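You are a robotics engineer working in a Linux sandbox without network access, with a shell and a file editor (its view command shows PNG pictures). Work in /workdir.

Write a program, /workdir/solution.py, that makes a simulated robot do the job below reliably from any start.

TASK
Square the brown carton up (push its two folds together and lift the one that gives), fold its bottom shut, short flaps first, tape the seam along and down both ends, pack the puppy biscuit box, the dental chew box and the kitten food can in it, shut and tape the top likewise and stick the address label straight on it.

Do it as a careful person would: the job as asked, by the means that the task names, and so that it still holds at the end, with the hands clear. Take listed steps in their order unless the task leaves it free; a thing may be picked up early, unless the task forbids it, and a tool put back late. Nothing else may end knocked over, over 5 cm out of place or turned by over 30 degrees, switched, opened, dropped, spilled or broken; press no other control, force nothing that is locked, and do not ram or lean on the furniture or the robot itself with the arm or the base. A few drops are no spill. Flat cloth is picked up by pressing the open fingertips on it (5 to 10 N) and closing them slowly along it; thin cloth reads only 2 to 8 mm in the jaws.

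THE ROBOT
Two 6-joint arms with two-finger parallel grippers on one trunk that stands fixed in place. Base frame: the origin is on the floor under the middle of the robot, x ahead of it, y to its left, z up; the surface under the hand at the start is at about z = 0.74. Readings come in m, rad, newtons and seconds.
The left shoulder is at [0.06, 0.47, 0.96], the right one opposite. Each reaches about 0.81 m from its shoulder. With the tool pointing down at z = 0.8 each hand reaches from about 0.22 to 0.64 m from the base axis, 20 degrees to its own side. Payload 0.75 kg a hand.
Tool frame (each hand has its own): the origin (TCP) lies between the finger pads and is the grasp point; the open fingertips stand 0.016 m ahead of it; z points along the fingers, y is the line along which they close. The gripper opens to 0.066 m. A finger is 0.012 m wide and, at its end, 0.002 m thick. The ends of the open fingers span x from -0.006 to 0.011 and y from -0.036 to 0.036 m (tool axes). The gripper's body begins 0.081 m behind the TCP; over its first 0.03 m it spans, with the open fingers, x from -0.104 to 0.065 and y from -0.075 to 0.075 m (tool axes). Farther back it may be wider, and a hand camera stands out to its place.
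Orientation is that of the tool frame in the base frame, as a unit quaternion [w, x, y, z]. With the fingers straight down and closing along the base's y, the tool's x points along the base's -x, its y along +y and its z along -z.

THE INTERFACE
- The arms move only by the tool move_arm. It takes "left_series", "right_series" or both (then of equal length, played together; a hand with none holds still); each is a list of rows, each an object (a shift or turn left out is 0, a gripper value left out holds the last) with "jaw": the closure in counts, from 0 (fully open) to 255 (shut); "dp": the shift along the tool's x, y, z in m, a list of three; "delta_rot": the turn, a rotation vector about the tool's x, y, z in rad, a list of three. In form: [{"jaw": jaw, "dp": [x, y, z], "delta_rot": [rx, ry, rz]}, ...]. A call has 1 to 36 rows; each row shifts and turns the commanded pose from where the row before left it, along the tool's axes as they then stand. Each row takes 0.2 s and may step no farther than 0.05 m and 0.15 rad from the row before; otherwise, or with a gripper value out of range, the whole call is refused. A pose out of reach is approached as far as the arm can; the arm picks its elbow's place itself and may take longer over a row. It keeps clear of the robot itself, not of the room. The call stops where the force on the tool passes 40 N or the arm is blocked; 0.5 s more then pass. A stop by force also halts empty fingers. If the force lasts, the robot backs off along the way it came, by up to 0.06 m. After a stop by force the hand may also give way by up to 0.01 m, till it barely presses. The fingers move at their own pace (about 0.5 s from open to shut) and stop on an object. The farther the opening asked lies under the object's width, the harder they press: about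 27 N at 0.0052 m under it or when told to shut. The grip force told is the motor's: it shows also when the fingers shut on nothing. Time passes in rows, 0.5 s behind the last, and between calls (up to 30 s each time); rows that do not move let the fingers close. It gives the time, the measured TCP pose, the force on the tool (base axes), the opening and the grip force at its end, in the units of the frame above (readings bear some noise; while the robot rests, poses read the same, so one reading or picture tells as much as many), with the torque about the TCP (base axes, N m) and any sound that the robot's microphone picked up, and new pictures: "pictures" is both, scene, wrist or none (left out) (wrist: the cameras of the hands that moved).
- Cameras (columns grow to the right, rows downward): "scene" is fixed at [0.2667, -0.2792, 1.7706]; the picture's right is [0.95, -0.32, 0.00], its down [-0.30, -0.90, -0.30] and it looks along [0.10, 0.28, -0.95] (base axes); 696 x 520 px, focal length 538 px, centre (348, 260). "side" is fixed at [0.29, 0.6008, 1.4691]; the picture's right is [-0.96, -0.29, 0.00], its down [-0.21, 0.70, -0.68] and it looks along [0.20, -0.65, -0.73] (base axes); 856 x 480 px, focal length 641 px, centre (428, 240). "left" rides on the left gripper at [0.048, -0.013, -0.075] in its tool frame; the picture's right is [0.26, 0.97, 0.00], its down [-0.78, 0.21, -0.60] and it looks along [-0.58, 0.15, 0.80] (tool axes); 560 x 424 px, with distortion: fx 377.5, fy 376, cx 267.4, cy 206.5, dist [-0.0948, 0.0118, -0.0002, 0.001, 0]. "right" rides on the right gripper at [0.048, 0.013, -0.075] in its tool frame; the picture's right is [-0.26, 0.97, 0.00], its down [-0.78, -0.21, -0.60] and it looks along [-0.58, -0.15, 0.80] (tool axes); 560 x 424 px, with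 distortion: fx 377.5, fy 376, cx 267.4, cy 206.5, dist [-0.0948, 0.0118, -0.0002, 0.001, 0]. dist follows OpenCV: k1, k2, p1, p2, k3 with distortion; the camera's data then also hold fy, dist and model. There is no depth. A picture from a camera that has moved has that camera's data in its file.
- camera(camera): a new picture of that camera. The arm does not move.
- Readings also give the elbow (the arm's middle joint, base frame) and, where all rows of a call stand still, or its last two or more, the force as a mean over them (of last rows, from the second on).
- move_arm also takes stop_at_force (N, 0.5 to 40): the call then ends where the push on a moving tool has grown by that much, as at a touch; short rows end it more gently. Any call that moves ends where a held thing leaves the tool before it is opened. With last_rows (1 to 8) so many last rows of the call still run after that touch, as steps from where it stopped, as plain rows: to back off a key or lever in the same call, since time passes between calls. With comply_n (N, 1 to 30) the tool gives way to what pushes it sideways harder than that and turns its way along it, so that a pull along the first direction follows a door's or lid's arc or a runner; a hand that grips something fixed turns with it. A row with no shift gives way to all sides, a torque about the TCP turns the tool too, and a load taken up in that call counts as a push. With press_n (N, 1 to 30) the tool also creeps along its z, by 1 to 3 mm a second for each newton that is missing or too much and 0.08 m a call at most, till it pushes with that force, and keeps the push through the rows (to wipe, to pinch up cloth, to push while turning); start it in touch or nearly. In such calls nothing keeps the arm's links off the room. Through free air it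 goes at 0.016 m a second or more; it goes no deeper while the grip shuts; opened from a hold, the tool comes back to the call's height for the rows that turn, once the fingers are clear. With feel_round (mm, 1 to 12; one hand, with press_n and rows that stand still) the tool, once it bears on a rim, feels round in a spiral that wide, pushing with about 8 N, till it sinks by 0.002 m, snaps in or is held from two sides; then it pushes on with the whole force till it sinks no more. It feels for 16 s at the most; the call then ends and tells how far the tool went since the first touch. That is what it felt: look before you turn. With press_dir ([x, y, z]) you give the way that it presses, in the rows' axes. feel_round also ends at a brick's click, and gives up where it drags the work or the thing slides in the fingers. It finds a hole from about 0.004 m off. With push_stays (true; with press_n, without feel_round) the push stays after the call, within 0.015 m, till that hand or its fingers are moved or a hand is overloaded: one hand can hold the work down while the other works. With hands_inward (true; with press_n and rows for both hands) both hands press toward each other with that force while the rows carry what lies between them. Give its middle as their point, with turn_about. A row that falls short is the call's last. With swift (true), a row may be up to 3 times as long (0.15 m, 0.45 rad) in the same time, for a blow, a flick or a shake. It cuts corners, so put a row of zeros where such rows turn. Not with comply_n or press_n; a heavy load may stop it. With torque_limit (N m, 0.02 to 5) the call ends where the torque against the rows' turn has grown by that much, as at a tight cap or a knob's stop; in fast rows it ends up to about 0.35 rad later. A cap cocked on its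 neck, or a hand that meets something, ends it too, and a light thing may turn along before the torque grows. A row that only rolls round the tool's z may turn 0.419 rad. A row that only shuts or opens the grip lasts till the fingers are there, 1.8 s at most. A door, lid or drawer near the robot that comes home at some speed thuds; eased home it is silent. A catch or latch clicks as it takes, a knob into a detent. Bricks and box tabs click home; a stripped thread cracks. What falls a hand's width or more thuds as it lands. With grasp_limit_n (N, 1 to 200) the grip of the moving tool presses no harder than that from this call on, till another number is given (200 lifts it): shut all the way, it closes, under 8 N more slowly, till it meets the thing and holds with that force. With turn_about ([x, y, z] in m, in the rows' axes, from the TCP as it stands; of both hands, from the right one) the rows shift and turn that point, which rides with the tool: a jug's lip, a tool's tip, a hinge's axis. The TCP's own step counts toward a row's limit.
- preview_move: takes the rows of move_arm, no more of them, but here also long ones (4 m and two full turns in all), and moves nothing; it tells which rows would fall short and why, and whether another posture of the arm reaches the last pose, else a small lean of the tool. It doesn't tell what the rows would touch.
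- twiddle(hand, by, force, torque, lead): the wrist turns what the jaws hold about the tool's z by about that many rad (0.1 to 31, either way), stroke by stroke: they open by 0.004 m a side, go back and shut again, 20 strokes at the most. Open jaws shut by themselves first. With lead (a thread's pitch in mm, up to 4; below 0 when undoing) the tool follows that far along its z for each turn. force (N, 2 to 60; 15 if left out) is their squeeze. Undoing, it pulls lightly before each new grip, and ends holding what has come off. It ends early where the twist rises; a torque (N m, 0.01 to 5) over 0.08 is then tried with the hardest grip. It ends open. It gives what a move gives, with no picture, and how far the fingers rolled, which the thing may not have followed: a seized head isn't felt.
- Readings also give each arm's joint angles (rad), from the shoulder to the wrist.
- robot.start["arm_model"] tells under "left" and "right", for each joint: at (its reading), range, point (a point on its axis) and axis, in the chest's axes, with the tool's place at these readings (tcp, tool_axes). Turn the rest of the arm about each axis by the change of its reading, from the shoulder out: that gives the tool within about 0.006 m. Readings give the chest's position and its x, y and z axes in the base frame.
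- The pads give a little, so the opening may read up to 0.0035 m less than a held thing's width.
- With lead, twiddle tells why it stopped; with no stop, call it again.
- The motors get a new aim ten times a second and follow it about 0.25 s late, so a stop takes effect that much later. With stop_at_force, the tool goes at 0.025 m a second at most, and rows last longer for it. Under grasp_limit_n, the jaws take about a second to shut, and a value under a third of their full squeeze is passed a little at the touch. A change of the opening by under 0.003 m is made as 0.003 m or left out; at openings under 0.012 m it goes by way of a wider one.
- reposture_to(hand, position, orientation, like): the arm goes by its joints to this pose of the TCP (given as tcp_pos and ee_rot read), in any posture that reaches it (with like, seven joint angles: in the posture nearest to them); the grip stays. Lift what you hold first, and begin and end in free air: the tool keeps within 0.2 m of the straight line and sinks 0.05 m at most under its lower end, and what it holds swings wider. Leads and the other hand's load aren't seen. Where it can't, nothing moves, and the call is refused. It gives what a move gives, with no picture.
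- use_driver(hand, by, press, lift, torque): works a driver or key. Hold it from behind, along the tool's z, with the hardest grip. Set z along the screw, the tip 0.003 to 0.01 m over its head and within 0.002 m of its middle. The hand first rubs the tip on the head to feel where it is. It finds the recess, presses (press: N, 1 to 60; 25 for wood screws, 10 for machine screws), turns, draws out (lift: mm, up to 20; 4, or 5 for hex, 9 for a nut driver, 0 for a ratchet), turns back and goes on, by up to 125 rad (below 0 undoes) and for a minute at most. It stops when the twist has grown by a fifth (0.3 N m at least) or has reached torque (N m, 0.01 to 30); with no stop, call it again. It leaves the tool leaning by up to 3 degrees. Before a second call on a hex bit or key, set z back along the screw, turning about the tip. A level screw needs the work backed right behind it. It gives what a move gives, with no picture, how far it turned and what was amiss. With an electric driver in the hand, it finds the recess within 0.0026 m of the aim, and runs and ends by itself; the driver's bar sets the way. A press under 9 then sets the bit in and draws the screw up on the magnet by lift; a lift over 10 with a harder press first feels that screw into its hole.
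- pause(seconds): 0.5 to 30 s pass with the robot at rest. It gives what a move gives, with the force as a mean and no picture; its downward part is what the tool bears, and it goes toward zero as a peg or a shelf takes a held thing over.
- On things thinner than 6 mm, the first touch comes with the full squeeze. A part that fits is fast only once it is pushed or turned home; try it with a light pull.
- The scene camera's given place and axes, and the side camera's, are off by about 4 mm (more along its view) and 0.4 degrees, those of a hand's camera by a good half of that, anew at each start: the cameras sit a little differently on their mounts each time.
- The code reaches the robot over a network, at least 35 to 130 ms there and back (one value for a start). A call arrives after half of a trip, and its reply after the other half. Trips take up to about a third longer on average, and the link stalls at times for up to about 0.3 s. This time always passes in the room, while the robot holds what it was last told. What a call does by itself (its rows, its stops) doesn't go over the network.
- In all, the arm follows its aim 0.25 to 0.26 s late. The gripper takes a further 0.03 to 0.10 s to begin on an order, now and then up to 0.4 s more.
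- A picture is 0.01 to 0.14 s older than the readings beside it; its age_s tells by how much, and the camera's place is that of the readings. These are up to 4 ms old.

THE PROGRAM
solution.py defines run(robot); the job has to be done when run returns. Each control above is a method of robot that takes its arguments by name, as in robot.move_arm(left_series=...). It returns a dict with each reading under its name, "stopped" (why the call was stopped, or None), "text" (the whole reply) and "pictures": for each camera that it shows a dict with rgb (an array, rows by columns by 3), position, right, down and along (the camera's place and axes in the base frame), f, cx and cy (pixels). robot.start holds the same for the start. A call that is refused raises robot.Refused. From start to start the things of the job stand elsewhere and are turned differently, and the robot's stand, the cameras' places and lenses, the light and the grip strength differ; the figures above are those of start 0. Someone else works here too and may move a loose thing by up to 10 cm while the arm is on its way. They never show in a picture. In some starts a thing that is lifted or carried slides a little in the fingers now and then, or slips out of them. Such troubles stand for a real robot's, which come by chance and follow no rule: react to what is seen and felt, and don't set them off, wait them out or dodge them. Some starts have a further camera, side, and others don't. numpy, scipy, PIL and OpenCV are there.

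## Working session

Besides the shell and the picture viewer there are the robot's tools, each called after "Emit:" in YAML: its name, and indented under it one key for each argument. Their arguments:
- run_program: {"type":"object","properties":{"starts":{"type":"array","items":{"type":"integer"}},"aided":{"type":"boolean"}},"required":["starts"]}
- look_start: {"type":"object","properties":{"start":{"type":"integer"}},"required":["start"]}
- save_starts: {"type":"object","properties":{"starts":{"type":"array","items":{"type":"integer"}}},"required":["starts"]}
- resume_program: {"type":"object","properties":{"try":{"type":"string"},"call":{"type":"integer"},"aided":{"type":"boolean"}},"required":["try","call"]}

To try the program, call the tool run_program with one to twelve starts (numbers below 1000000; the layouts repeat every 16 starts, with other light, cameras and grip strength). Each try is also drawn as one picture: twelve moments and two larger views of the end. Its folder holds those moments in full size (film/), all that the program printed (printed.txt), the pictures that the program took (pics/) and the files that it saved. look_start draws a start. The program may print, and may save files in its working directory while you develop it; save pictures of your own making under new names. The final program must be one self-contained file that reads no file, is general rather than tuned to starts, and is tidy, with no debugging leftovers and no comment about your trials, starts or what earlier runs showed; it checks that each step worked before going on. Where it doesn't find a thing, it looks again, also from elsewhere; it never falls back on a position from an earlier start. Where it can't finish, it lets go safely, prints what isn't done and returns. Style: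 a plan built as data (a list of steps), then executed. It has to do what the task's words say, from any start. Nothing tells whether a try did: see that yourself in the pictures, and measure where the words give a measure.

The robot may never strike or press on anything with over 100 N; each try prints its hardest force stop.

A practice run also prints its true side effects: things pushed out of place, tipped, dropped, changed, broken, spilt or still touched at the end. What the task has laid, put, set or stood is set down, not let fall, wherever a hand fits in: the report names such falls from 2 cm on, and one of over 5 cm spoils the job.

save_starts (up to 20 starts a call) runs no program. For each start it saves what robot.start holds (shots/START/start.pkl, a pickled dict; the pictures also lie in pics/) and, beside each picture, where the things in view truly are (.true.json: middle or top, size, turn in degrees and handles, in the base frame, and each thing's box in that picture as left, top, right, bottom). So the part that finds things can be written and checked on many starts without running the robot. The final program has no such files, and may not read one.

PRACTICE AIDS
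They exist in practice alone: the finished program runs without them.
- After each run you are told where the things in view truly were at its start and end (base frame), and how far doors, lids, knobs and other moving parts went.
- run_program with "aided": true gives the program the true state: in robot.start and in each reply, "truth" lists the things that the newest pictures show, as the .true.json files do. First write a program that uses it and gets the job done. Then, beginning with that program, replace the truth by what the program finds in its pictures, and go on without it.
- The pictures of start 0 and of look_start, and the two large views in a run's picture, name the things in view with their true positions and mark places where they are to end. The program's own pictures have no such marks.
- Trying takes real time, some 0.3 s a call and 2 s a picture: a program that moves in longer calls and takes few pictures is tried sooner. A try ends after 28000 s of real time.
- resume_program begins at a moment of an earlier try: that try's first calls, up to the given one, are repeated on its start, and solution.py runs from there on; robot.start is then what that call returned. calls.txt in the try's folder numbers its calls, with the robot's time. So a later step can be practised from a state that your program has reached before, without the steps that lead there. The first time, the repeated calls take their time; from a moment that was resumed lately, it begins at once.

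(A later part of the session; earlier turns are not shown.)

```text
truly, at the start (base frame, m): brown carton middle [0.433, -0.139, 0.742], turned -71.0 degrees; puppy biscuit box middle [0.424, 0.103, 0.759], turned 88.0 degrees; brown carton inside top [0.391, -0.153, 0.828], turned -71.0 degrees; dental chew box middle [0.39, 0.22, 0.756], turned 153.0 degrees; kitten food can middle [0.318, 0.08, 0.759], turned -88.0 degrees; address label middle [0.604, 0.088, 0.815], turned -84.0 degrees; orange ball middle [0.327, 0.301, 0.762], turned -90.0 degrees; blue ball middle [0.389, 0.301, 0.762], turned -90.0 degrees; brown carton left bottom flap middle [0.336, -0.134, 0.749], turned to 0.0 degrees (shut 90.0, open 0.0); brown carton front bottom flap middle [0.344, -0.169, 0.742], turned to 0.0 degrees (shut 90.0, open 0.0); brown carton left wall middle [0.421, -0.106, 0.749], turned to 2.0 degrees (shut 90.0, open 0.0); thumb nut middle [0.47, 0.27, 0.747], turned -90.0 degrees; ball stand middle [0.358, 0.332, 0.744], turned -90.0 degrees; green ball middle [0.327, 0.363, 0.762], turned -90.0 degrees; yellow ball middle [0.389, 0.363, 0.762], turned -90.0 degrees; brown carton back bottom flap middle [0.398, -0.33, 0.752], turned to 0.0 degrees (shut 90.0, open 0.0)
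truly, at the end (base frame, m): brown carton middle [0.368, -0.207, 0.792], turned 158.0 degrees; address label middle [0.408, -0.089, 0.845], turned -112.0 degrees; brown carton front top flap middle [0.384, -0.167, 0.843], turned to 90.2 degrees (shut 90.0, open 0.0); brown carton right top flap middle [0.326, -0.096, 0.839], turned to 90.0 degrees (shut 90.0, open 0.0); brown carton back top flap middle [0.413, -0.084, 0.843], turned to 90.3 degrees (shut 90.0, open 0.0); brown carton left top flap middle [0.471, -0.156, 0.839], turned to 90.0 degrees (shut 90.0, open 0.0); brown carton right wall middle [0.285, -0.08, 0.792], turned to 88.7 degrees (shut 90.0, open 0.0); brown carton back wall middle [0.429, -0.044, 0.792], turned to 91.3 degrees (shut 90.0, open 0.0); brown carton left wall middle [0.512, -0.171, 0.792], turned to 88.7 degrees (shut 90.0, open 0.0); orange ball middle [0.327, 0.301, 0.762], turned -90.0 degrees; blue ball middle [0.389, 0.301, 0.762], turned -90.0 degrees; label feeder middle [0.63, 0.09, 0.777], turned -84.0 degrees; thumb nut middle [0.47, 0.27, 0.747], turned -90.0 degrees; pompom teaser middle [0.56, 0.267, 0.778], turned -90.0 degrees; ball stand middle [0.358, 0.332, 0.744], turned -90.0 degrees
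truly, parts that move: brown carton left bottom flap turns from 90 (shut) to 0 (open) degrees: 0 at the start, 0 to 137.4 on the way, 89.7 at the end; brown carton front bottom flap turns from 90 (shut) to 0 (open) degrees: 0 at the start, 0 to 90.3 on the way, 90 at the end; brown carton left wall turns from 90 (shut) to 0 (open) degrees: 2 at the start, 2 to 135 on the way, 88.7 at the end; brown carton back bottom flap turns from 90 (shut) to 0 (open) degrees: 0 at the start, 0 to 90.3 on the way, 90 at the end; brown carton back wall turns from 90 (shut) to 0 (open) degrees: 178 at the start, 45 to 178 on the way, 91.3 at the end; brown carton back top flap turns from 90 (shut) to 0 (open) degrees: 0 at the start, -0.7 to 90.3 on the way, 90.3 at the end; brown carton left top flap turns from 90 (shut) to 0 (open) degrees: 0 at the start, 0 to 132 on the way, 90 at the end; brown carton front top flap turns from 90 (shut) to 0 (open) degrees: 0 at the start, -0.6 to 90.3 on the way, 90.2 at the end
Trouble, trying to square the carton up: a fingertip slipped off the carton's fold.
Trouble, trying to square the carton up: a fingertip slipped off the carton's fold.
The carton is packed, taped and labelled.

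start 441: the program ran to its end; ended at 1148 s after 518 calls; force stops 0; side effects: none; picture: runs/151_start441/film.png
truly, at the start (base frame, m): brown carton middle [0.423, -0.127, 0.742], turned -87.0 degrees; puppy biscuit box middle [0.477, 0.121, 0.759], turned 15.0 degrees; brown carton inside top [0.379, -0.129, 0.828], turned -87.0 degrees; dental chew box middle [0.33, 0.197, 0.756], turned -179.0 degrees; kitten food can middle [0.342, 0.096, 0.759], turned 113.0 degrees; address label middle [0.601, 0.118, 0.815], turned -100.0 degrees; brown carton left bottom flap middle [0.332, -0.096, 0.749], turned to 0.0 degrees (shut 90.0, open 0.0); brown carton front bottom flap middle [0.329, -0.131, 0.742], turned to 0.0 degrees (shut 90.0, open 0.0); brown carton left wall middle [0.421, -0.092, 0.749], turned to 2.0 degrees (shut 90.0, open 0.0); brown carton left top flap middle [0.511, -0.087, 0.749], turned to 0.0 degrees (shut 90.0, open 0.0); orange ball middle [0.327, 0.301, 0.762], turned -90.0 degrees; brown carton back bottom flap middle [0.338, -0.301, 0.752], turned to 0.0 degrees (shut 90.0, open 0.0); brown carton front top flap middle [0.517, -0.122, 0.742], turned to 0.0 degrees (shut 90.0, open 0.0); blue ball middle [0.389, 0.301, 0.762], turned -90.0 degrees; brown carton back wall middle [0.432, -0.296, 0.752], turned to 178.0 degrees (shut 90.0, open 0.0); green ball middle [0.327, 0.363, 0.762], turned -90.0 degrees
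truly, at the end (base frame, m): brown carton middle [0.359, -0.212, 0.792], turned 155.0 degrees; address label middle [0.406, -0.087, 0.845], turned -114.0 degrees; brown carton front top flap middle [0.377, -0.173, 0.843], turned to 90.1 degrees (shut 90.0, open 0.0); brown carton right top flap middle [0.323, -0.098, 0.839], turned to 90.0 degrees (shut 90.0, open 0.0); brown carton back top flap middle [0.411, -0.092, 0.843], turned to 90.3 degrees (shut 90.0, open 0.0); brown carton left top flap middle [0.465, -0.166, 0.839], turned to 90.0 degrees (shut 90.0, open 0.0); brown carton right wall middle [0.284, -0.081, 0.792], turned to 88.7 degrees (shut 90.0, open 0.0); brown carton back wall middle [0.429, -0.053, 0.792], turned to 91.3 degrees (shut 90.0, open 0.0); brown carton left wall middle [0.505, -0.184, 0.792], turned to 88.7 degrees (shut 90.0, open 0.0); label feeder middle [0.627, 0.114, 0.777], turned -100.0 degrees; orange ball middle [0.327, 0.301, 0.762], turned -90.0 degrees; blue ball middle [0.389, 0.301, 0.762], turned -90.0 degrees; thumb nut middle [0.47, 0.27, 0.747], turned -90.0 degrees; pompom teaser middle [0.56, 0.267, 0.778], turned -90.0 degrees; ball stand middle [0.358, 0.332, 0.744], turned -90.0 degrees
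truly, parts that move: brown carton left bottom flap turns from 90 (shut) to 0 (open) degrees: 0 at the start, 0 to 137.5 on the way, 89.7 at the end; brown carton front bottom flap turns from 90 (shut) to 0 (open) degrees: 0 at the start, 0 to 90.3 on the way, 90 at the end; brown carton left wall turns from 90 (shut) to 0 (open) degrees: 2 at the start, 2 to 133.9 on the way, 88.7 at the end; brown carton left top flap turns from 90 (shut) to 0 (open) degrees: 0 at the start, 0 to 131.6 on the way, 90 at the end; brown carton back bottom flap turns from 90 (shut) to 0 (open) degrees: 0 at the start, 0 to 90.3 on the way, 90 at the end; brown carton front top flap turns from 90 (shut) to 0 (open) degrees: 0 at the start, -0.8 to 90.3 on the way, 90.1 at the end; brown carton back wall turns from 90 (shut) to 0 (open) degrees: 178 at the start, 46.1 to 178 on the way, 91.3 at the end; brown carton right bottom flap turns from 90 (shut) to 0 (open) degrees: -0 at the start, -0 to 137.7 on the way, 89.7 at the end
Trouble, trying to pack the kitten food can: something is in the way of the kitten food can.
The carton is packed, taped and labelled.

start 442: the program ran to its end; ended at 1259 s after 558 calls; force stops 0; side effects: none; picture: runs/151_start442/film.png
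truly, at the start (base frame, m): brown carton middle [0.441, -0.136, 0.742], turned -93.0 degrees; puppy biscuit box middle [0.417, 0.115, 0.759], turned 126.0 degrees; brown carton inside top [0.396, -0.133, 0.828], turned -93.0 degrees; dental chew box middle [0.303, 0.148, 0.756], turned 15.0 degrees; kitten food can middle [0.295, 0.04, 0.759], turned -127.0 degrees; address label middle [0.534, 0.087, 0.815], turned -106.0 degrees; brown carton left wall middle [0.443, -0.101, 0.749], turned to 2.0 degrees (shut 90.0, open 0.0); brown carton front bottom flap middle [0.347, -0.13, 0.742], turned to 0.0 degrees (shut 90.0, open 0.0); brown carton back wall middle [0.431, -0.305, 0.752], turned to 178.0 degrees (shut 90.0, open 0.0); brown carton left bottom flap middle [0.353, -0.096, 0.749], turned to 0.0 degrees (shut 90.0, open 0.0); brown carton back bottom flap middle [0.337, -0.3, 0.752], turned to 0.0 degrees (shut 90.0, open 0.0); brown carton front top flap middle [0.534, -0.141, 0.742], turned to 0.0 degrees (shut 90.0, open 0.0); brown carton left top flap middle [0.533, -0.106, 0.749], turned to 0.0 degrees (shut 90.0, open 0.0); brown carton right wall middle [0.429, -0.341, 0.745], turned to 2.0 degrees (shut 90.0, open 0.0); blue ball middle [0.339, 0.251, 0.762], turned -90.0 degrees; brown carton right bottom flap middle [0.339, -0.335, 0.745], turned to -0.0 degrees (shut 90.0, open 0.0)
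truly, at the end (base frame, m): brown carton middle [0.342, -0.203, 0.792], turned 153.0 degrees; address label middle [0.398, -0.079, 0.845], turned -116.0 degrees; brown carton front top flap middle [0.362, -0.164, 0.843], turned to 90.1 degrees (shut 90.0, open 0.0); brown carton right top flap middle [0.311, -0.088, 0.839], turned to 90.0 degrees (shut 90.0, open 0.0); brown carton back top flap middle [0.399, -0.085, 0.843], turned to 90.3 degrees (shut 90.0, open 0.0); brown carton left top flap middle [0.45, -0.161, 0.839], turned to 90.0 degrees (shut 90.0, open 0.0); brown carton back wall middle [0.419, -0.047, 0.792], turned to 91.2 degrees (shut 90.0, open 0.0); brown carton right wall middle [0.272, -0.069, 0.792], turned to 88.8 degrees (shut 90.0, open 0.0); brown carton left wall middle [0.489, -0.18, 0.792], turned to 88.8 degrees (shut 90.0, open 0.0); label feeder middle [0.559, 0.08, 0.777], turned -106.0 degrees; thumb nut middle [0.42, 0.22, 0.747], turned -90.0 degrees; blue ball middle [0.339, 0.251, 0.762], turned -90.0 degrees; pompom teaser middle [0.51, 0.217, 0.778], turned -90.0 degrees; orange ball middle [0.277, 0.251, 0.762], turned -90.0 degrees; ball stand middle [0.308, 0.282, 0.744], turned -90.0 degrees; yellow ball middle [0.339, 0.313, 0.762], turned -90.0 degrees
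truly, parts that move: brown carton left wall turns from 90 (shut) to 0 (open) degrees: 2 at the start, 2 to 134.1 on the way, 88.8 at the end; brown carton front bottom flap turns from 90 (shut) to 0 (open) degrees: 0 at the start, 0 to 90.3 on the way, 90 at the end; brown carton back wall turns from 90 (shut) to 0 (open) degrees: 178 at the start, 45.9 to 178 on the way, 91.2 at the end; brown carton left bottom flap turns from 90 (shut) to 0 (open) degrees: 0 at the start, -1 to 137.5 on the way, 89.7 at the end; brown carton back bottom flap turns from 90 (shut) to 0 (open) degrees: 0 at the start, 0 to 90.3 on the way, 90 at the end; brown carton front top flap turns from 90 (shut) to 0 (open) degrees: 0 at the start, -1.6 to 90.3 on the way, 90.1 at the end; brown carton left top flap turns from 90 (shut) to 0 (open) degrees: 0 at the start, -0.7 to 131.6 on the way, 90 at the end; brown carton right wall turns from 90 (shut) to 0 (open) degrees: 2 at the start, 2 to 134.1 on the way, 88.8 at the end
Trouble, trying to square the carton up: the carton tilts and does not open.
Trouble, trying to square the carton up: a fingertip slipped off the carton's fold.
The carton is packed, taped and labelled.

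start 443: the program ran to its end; ended at 1144 s after 525 calls; force stops 0; side effects: none; picture: runs/151_start443/film.png
truly, at the start (base frame, m): puppy biscuit box middle [0.486, 0.105, 0.759], turned -74.0 degrees; brown carton inside top [0.325, -0.169, 0.828], turned -76.0 degrees; dental chew box middle [0.349, 0.145, 0.756], turned 7.0 degrees; kitten food can middle [0.328, 0.036, 0.759], turned 60.0 degrees; address label middle [0.597, 0.083, 0.815], turned -98.0 degrees; blue ball middle [0.389, 0.301, 0.762], turned -90.0 degrees; orange ball middle [0.327, 0.301, 0.762], turned -90.0 degrees; thumb nut middle [0.47, 0.27, 0.747], turned -90.0 degrees; ball stand middle [0.358, 0.332, 0.744], turned -90.0 degrees; pompom teaser middle [0.56, 0.267, 0.778], turned -90.0 degrees; yellow ball middle [0.389, 0.363, 0.762], turned -90.0 degrees; green ball middle [0.327, 0.363, 0.762], turned -90.0 degrees; brown carton back wall middle [0.409, -0.324, 0.752], turned to 178.0 degrees (shut 90.0, open 0.0); brown carton back bottom flap middle [0.317, -0.346, 0.752], turned to 0.0 degrees (shut 90.0, open 0.0); brown carton left wall middle [0.361, -0.124, 0.749], turned to 2.0 degrees (shut 90.0, open 0.0); brown carton front bottom flap middle [0.278, -0.18, 0.742], turned to 0.0 degrees (shut 90.0, open 0.0)
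truly, at the end (base frame, m): brown carton middle [0.363, -0.22, 0.792], turned 157.0 degrees; address label middle [0.41, -0.1, 0.845], turned -112.0 degrees; brown carton front top flap middle [0.38, -0.18, 0.843], turned to 90.1 degrees (shut 90.0, open 0.0); brown carton right top flap middle [0.323, -0.108, 0.839], turned to 90.0 degrees (shut 90.0, open 0.0); brown carton back top flap middle [0.411, -0.098, 0.843], turned to 90.3 degrees (shut 90.0, open 0.0); brown carton left top flap middle [0.467, -0.171, 0.839], turned to 90.0 degrees (shut 90.0, open 0.0); brown carton right wall middle [0.283, -0.092, 0.792], turned to 88.8 degrees (shut 90.0, open 0.0); brown carton back wall middle [0.427, -0.059, 0.792], turned to 91.2 degrees (shut 90.0, open 0.0); brown carton left wall middle [0.508, -0.186, 0.792], turned to 88.8 degrees (shut 90.0, open 0.0); label feeder middle [0.623, 0.079, 0.777], turned -98.0 degrees; orange ball middle [0.327, 0.301, 0.762], turned -90.0 degrees; blue ball middle [0.389, 0.301, 0.762], turned -90.0 degrees; thumb nut middle [0.47, 0.27, 0.747], turned -90.0 degrees; pompom teaser middle [0.56, 0.267, 0.778], turned -90.0 degrees
truly, parts that move: brown carton back wall turns from 90 (shut) to 0 (open) degrees: 178 at the start, 48.3 to 178 on the way, 91.2 at the end; brown carton back bottom flap turns from 90 (shut) to 0 (open) degrees: 0 at the start, 0 to 90.3 on the way, 90 at the end; brown carton left wall turns from 90 (shut) to 0 (open) degrees: 2 at the start, 2 to 131.7 on the way, 88.8 at the end; brown carton front bottom flap turns from 90 (shut) to 0 (open) degrees: 0 at the start, -0.2 to 90.3 on the way, 90 at the end; brown carton right wall turns from 90 (shut) to 0 (open) degrees: 2 at the start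, 2 to 131.7 on the way, 88.8 at the end; brown carton right top flap turns from 90 (shut) to 0 (open) degrees: -0 at the start, -0 to 127.8 on the way, 90 at the end; brown carton back top flap turns from 90 (shut) to 0 (open) degrees: 0 at the start, -0.5 to 90.3 on the way, 90.3 at the end; brown carton left top flap turns from 90 (shut) to 0 (open) degrees: 0 at the start, 0 to 128.2 on the way, 90 at the end
Trouble, trying to pack the dental chew box: the right hand has no proper hold of the dental chew box.
The carton is packed, taped and labelled.

start 444: the program ran to its end; ended at 1095 s after 507 calls; force stops 0; side effects: none; picture: runs/151_start444/film.png
truly, at the start (base frame, m): brown carton middle [0.435, -0.103, 0.742], turned -69.0 degrees; puppy biscuit box middle [0.431, 0.142, 0.759], turned 103.0 degrees; brown carton inside top [0.393, -0.119, 0.828], turned -69.0 degrees; dental chew box middle [0.334, 0.251, 0.756], turned -136.0 degrees; kitten food can middle [0.282, 0.023, 0.759], turned -78.0 degrees; address label middle [0.536, 0.151, 0.815], turned -85.0 degrees; brown carton left bottom flap middle [0.338, -0.102, 0.749], turned to 0.0 degrees (shut 90.0, open 0.0); brown carton front bottom flap middle [0.347, -0.136, 0.742], turned to 0.0 degrees (shut 90.0, open 0.0); label feeder middle [0.562, 0.154, 0.777], turned -85.0 degrees; brown carton left wall middle [0.422, -0.07, 0.749], turned to 2.0 degrees (shut 90.0, open 0.0); blue ball middle [0.339, 0.351, 0.762], turned -90.0 degrees; orange ball middle [0.277, 0.351, 0.762], turned -90.0 degrees; thumb nut middle [0.42, 0.321, 0.747], turned -90.0 degrees; pompom teaser middle [0.51, 0.317, 0.778], turned -90.0 degrees; brown carton left top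 flap middle [0.507, -0.038, 0.749], turned to 0.0 degrees (shut 90.0, open 0.0); ball stand middle [0.308, 0.383, 0.744], turned -90.0 degrees
truly, at the end (base frame, m): brown carton middle [0.343, -0.183, 0.792], turned 147.0 degrees; address label middle [0.41, -0.076, 0.845], turned -123.0 degrees; brown carton front top flap middle [0.367, -0.147, 0.843], turned to 90.1 degrees (shut 90.0, open 0.0); brown carton right top flap middle [0.323, -0.067, 0.839], turned to 90.0 degrees (shut 90.0, open 0.0); brown carton back top flap middle [0.412, -0.072, 0.843], turned to 90.3 degrees (shut 90.0, open 0.0); brown carton left top flap middle [0.455, -0.152, 0.839], turned to 90.0 degrees (shut 90.0, open 0.0); brown carton back wall middle [0.435, -0.036, 0.792], turned to 90.8 degrees (shut 90.0, open 0.0); brown carton right wall middle [0.287, -0.044, 0.792], turned to 89.2 degrees (shut 90.0, open 0.0); brown carton left wall middle [0.492, -0.175, 0.792], turned to 89.2 degrees (shut 90.0, open 0.0); brown carton right bottom flap middle [0.323, -0.067, 0.745], turned to 89.7 degrees (shut 90.0, open 0.0); label feeder middle [0.562, 0.154, 0.777], turned -85.0 degrees; thumb nut middle [0.42, 0.321, 0.747], turned -90.0 degrees; pompom teaser middle [0.51, 0.317, 0.778], turned -90.0 degrees; blue ball middle [0.339, 0.351, 0.762], turned -90.0 degrees; orange ball middle [0.277, 0.351, 0.762], turned -90.0 degrees; red tape gun middle [0.449, -0.478, 0.769], turned 9.0 degrees
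truly, parts that move: brown carton left bottom flap turns from 90 (shut) to 0 (open) degrees: 0 at the start, 0 to 137.5 on the way, 89.7 at the end; brown carton front bottom flap turns from 90 (shut) to 0 (open) degrees: 0 at the start, 0 to 90.3 on the way, 90 at the end; brown carton left wall turns from 90 (shut) to 0 (open) degrees: 2 at the start, 2 to 133.1 on the way, 89.2 at the end; brown carton left top flap turns from 90 (shut) to 0 (open) degrees: 0 at the start, 0 to 131.1 on the way, 90 at the end; brown carton back bottom flap turns from 90 (shut) to 0 (open) degrees: 0 at the start, 0 to 90.3 on the way, 90 at the end; brown carton back wall turns from 90 (shut) to 0 (open) degrees: 178 at the start, 46.9 to 178 on the way, 90.8 at the end; brown carton back top flap turns from 90 (shut) to 0 (open) degrees: 0 at the start, -0.4 to 90.3 on the way, 90.3 at the end; brown carton front top flap turns from 90 (shut) to 0 (open) degrees: 0 at the start, -0.4 to 90.3 on the way, 90.1 at the end
The carton is packed, taped and labelled.

start 446: the program ran to its end; ended at 1182 s after 570 calls; force stops 0; side effects: none; picture: runs/151_start446/film.png
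truly, at the start (base frame, m): brown carton middle [0.454, -0.135, 0.742], turned -78.0 degrees; puppy biscuit box middle [0.427, 0.101, 0.759], turned 179.0 degrees; brown carton inside top [0.411, -0.145, 0.828], turned -78.0 degrees; dental chew box middle [0.403, 0.199, 0.756], turned 12.0 degrees; kitten food can middle [0.319, 0.054, 0.759], turned 163.0 degrees; address label middle [0.594, 0.129, 0.815], turned -90.0 degrees; brown carton left bottom flap middle [0.359, -0.12, 0.749], turned to 0.0 degrees (shut 90.0, open 0.0); brown carton front bottom flap middle [0.363, -0.155, 0.742], turned to 0.0 degrees (shut 90.0, open 0.0); brown carton left wall middle [0.447, -0.101, 0.749], turned to 2.0 degrees (shut 90.0, open 0.0); brown carton back bottom flap middle [0.399, -0.321, 0.752], turned to 0.0 degrees (shut 90.0, open 0.0); brown carton left top flap middle [0.535, -0.082, 0.749], turned to 0.0 degrees (shut 90.0, open 0.0); brown carton front top flap middle [0.546, -0.115, 0.742], turned to 0.0 degrees (shut 90.0, open 0.0); brown carton back wall middle [0.491, -0.301, 0.752], turned to 178.0 degrees (shut 90.0, open 0.0); brown carton right bottom flap middle [0.41, -0.355, 0.745], turned to -0.0 degrees (shut 90.0, open 0.0); orange ball middle [0.327, 0.301, 0.762], turned -90.0 degrees; blue ball middle [0.389, 0.301, 0.762], turned -90.0 degrees
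truly, at the end (base frame, m): brown carton middle [0.351, -0.213, 0.792], turned 157.0 degrees; address label middle [0.396, -0.091, 0.845], turned -112.0 degrees; brown carton front top flap middle [0.368, -0.174, 0.843], turned to 90.1 degrees (shut 90.0, open 0.0); brown carton right top flap middle [0.312, -0.101, 0.839], turned to 90.0 degrees (shut 90.0, open 0.0); brown carton back top flap middle [0.399, -0.092, 0.843], turned to 90.3 degrees (shut 90.0, open 0.0); brown carton left top flap middle [0.456, -0.165, 0.839], turned to 90.0 degrees (shut 90.0, open 0.0); brown carton back wall middle [0.416, -0.052, 0.792], turned to 91.3 degrees (shut 90.0, open 0.0); brown carton right wall middle [0.272, -0.085, 0.792], turned to 88.7 degrees (shut 90.0, open 0.0); brown carton left wall middle [0.496, -0.181, 0.792], turned to 88.7 degrees (shut 90.0, open 0.0); brown carton front bottom flap middle [0.368, -0.174, 0.742], turned to 90.0 degrees (shut 90.0, open 0.0); brown carton right bottom flap middle [0.312, -0.101, 0.745], turned to 89.7 degrees (shut 90.0, open 0.0); label feeder middle [0.62, 0.129, 0.777], turned -90.0 degrees; orange ball middle [0.327, 0.301, 0.762], turned -90.0 degrees; blue ball middle [0.389, 0.301, 0.762], turned -90.0 degrees; thumb nut middle [0.47, 0.27, 0.747], turned -90.0 degrees; pompom teaser middle [0.56, 0.267, 0.778], turned -90.0 degrees
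truly, parts that move: brown carton left bottom flap turns from 90 (shut) to 0 (open) degrees: 0 at the start, 0 to 137.2 on the way, 89.7 at the end; brown carton front bottom flap turns from 90 (shut) to 0 (open) degrees: 0 at the start, 0 to 90.3 on the way, 90 at the end; brown carton left wall turns from 90 (shut) to 0 (open) degrees: 2 at the start, 2 to 131.9 on the way, 88.7 at the end; brown carton back bottom flap turns from 90 (shut) to 0 (open) degrees: 0 at the start, 0 to 90.3 on the way, 90 at the end; brown carton left top flap turns from 90 (shut) to 0 (open) degrees: 0 at the start, 0 to 131.4 on the way, 90 at the end; brown carton front top flap turns from 90 (shut) to 0 (open) degrees: 0 at the start, -1 to 90.3 on the way, 90.1 at the end; brown carton back wall turns from 90 (shut) to 0 (open) degrees: 178 at the start, 48.1 to 178 on the way, 91.3 at the end; brown carton right bottom flap turns from 90 (shut) to 0 (open) degrees: -0 at the start, -0 to 137.6 on the way, 89.7 at the end
Trouble, trying to pack the puppy biscuit box: a move was stopped (stopped in row 1 (left hand): the held thing left the tool; the commanded pose is now the measured one).
Trouble, trying to pack the puppy biscuit box: the right hand has no proper hold of the puppy biscuit box.
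The carton is packed, taped and labelled.
```

```bash
cd /workdir; cmp solution.py /tmp/final_151.py && echo same; ls -d runs/151_*; ls runs/151_start433 runs/151_start433/film; wc -l solution.py
```

```text
same
runs/151_start433
runs/151_start435
runs/151_start436
runs/151_start437
runs/151_start438
runs/151_start439
runs/151_start440
runs/151_start441
runs/151_start442
runs/151_start443
runs/151_start444
runs/151_start446
runs/151_start433:
calls.txt
film
film.png
pics
printed.txt
solution.py

runs/151_start433/film:
00_0s.png
01_77s.png
02_156s.png
03_240s.png
04_435s.png
05_602s.png
06_689s.png
07_737s.png
08_885s.png
09_1011s.png
10_1132s.png
11_1135s.png
2480 solution.py
```

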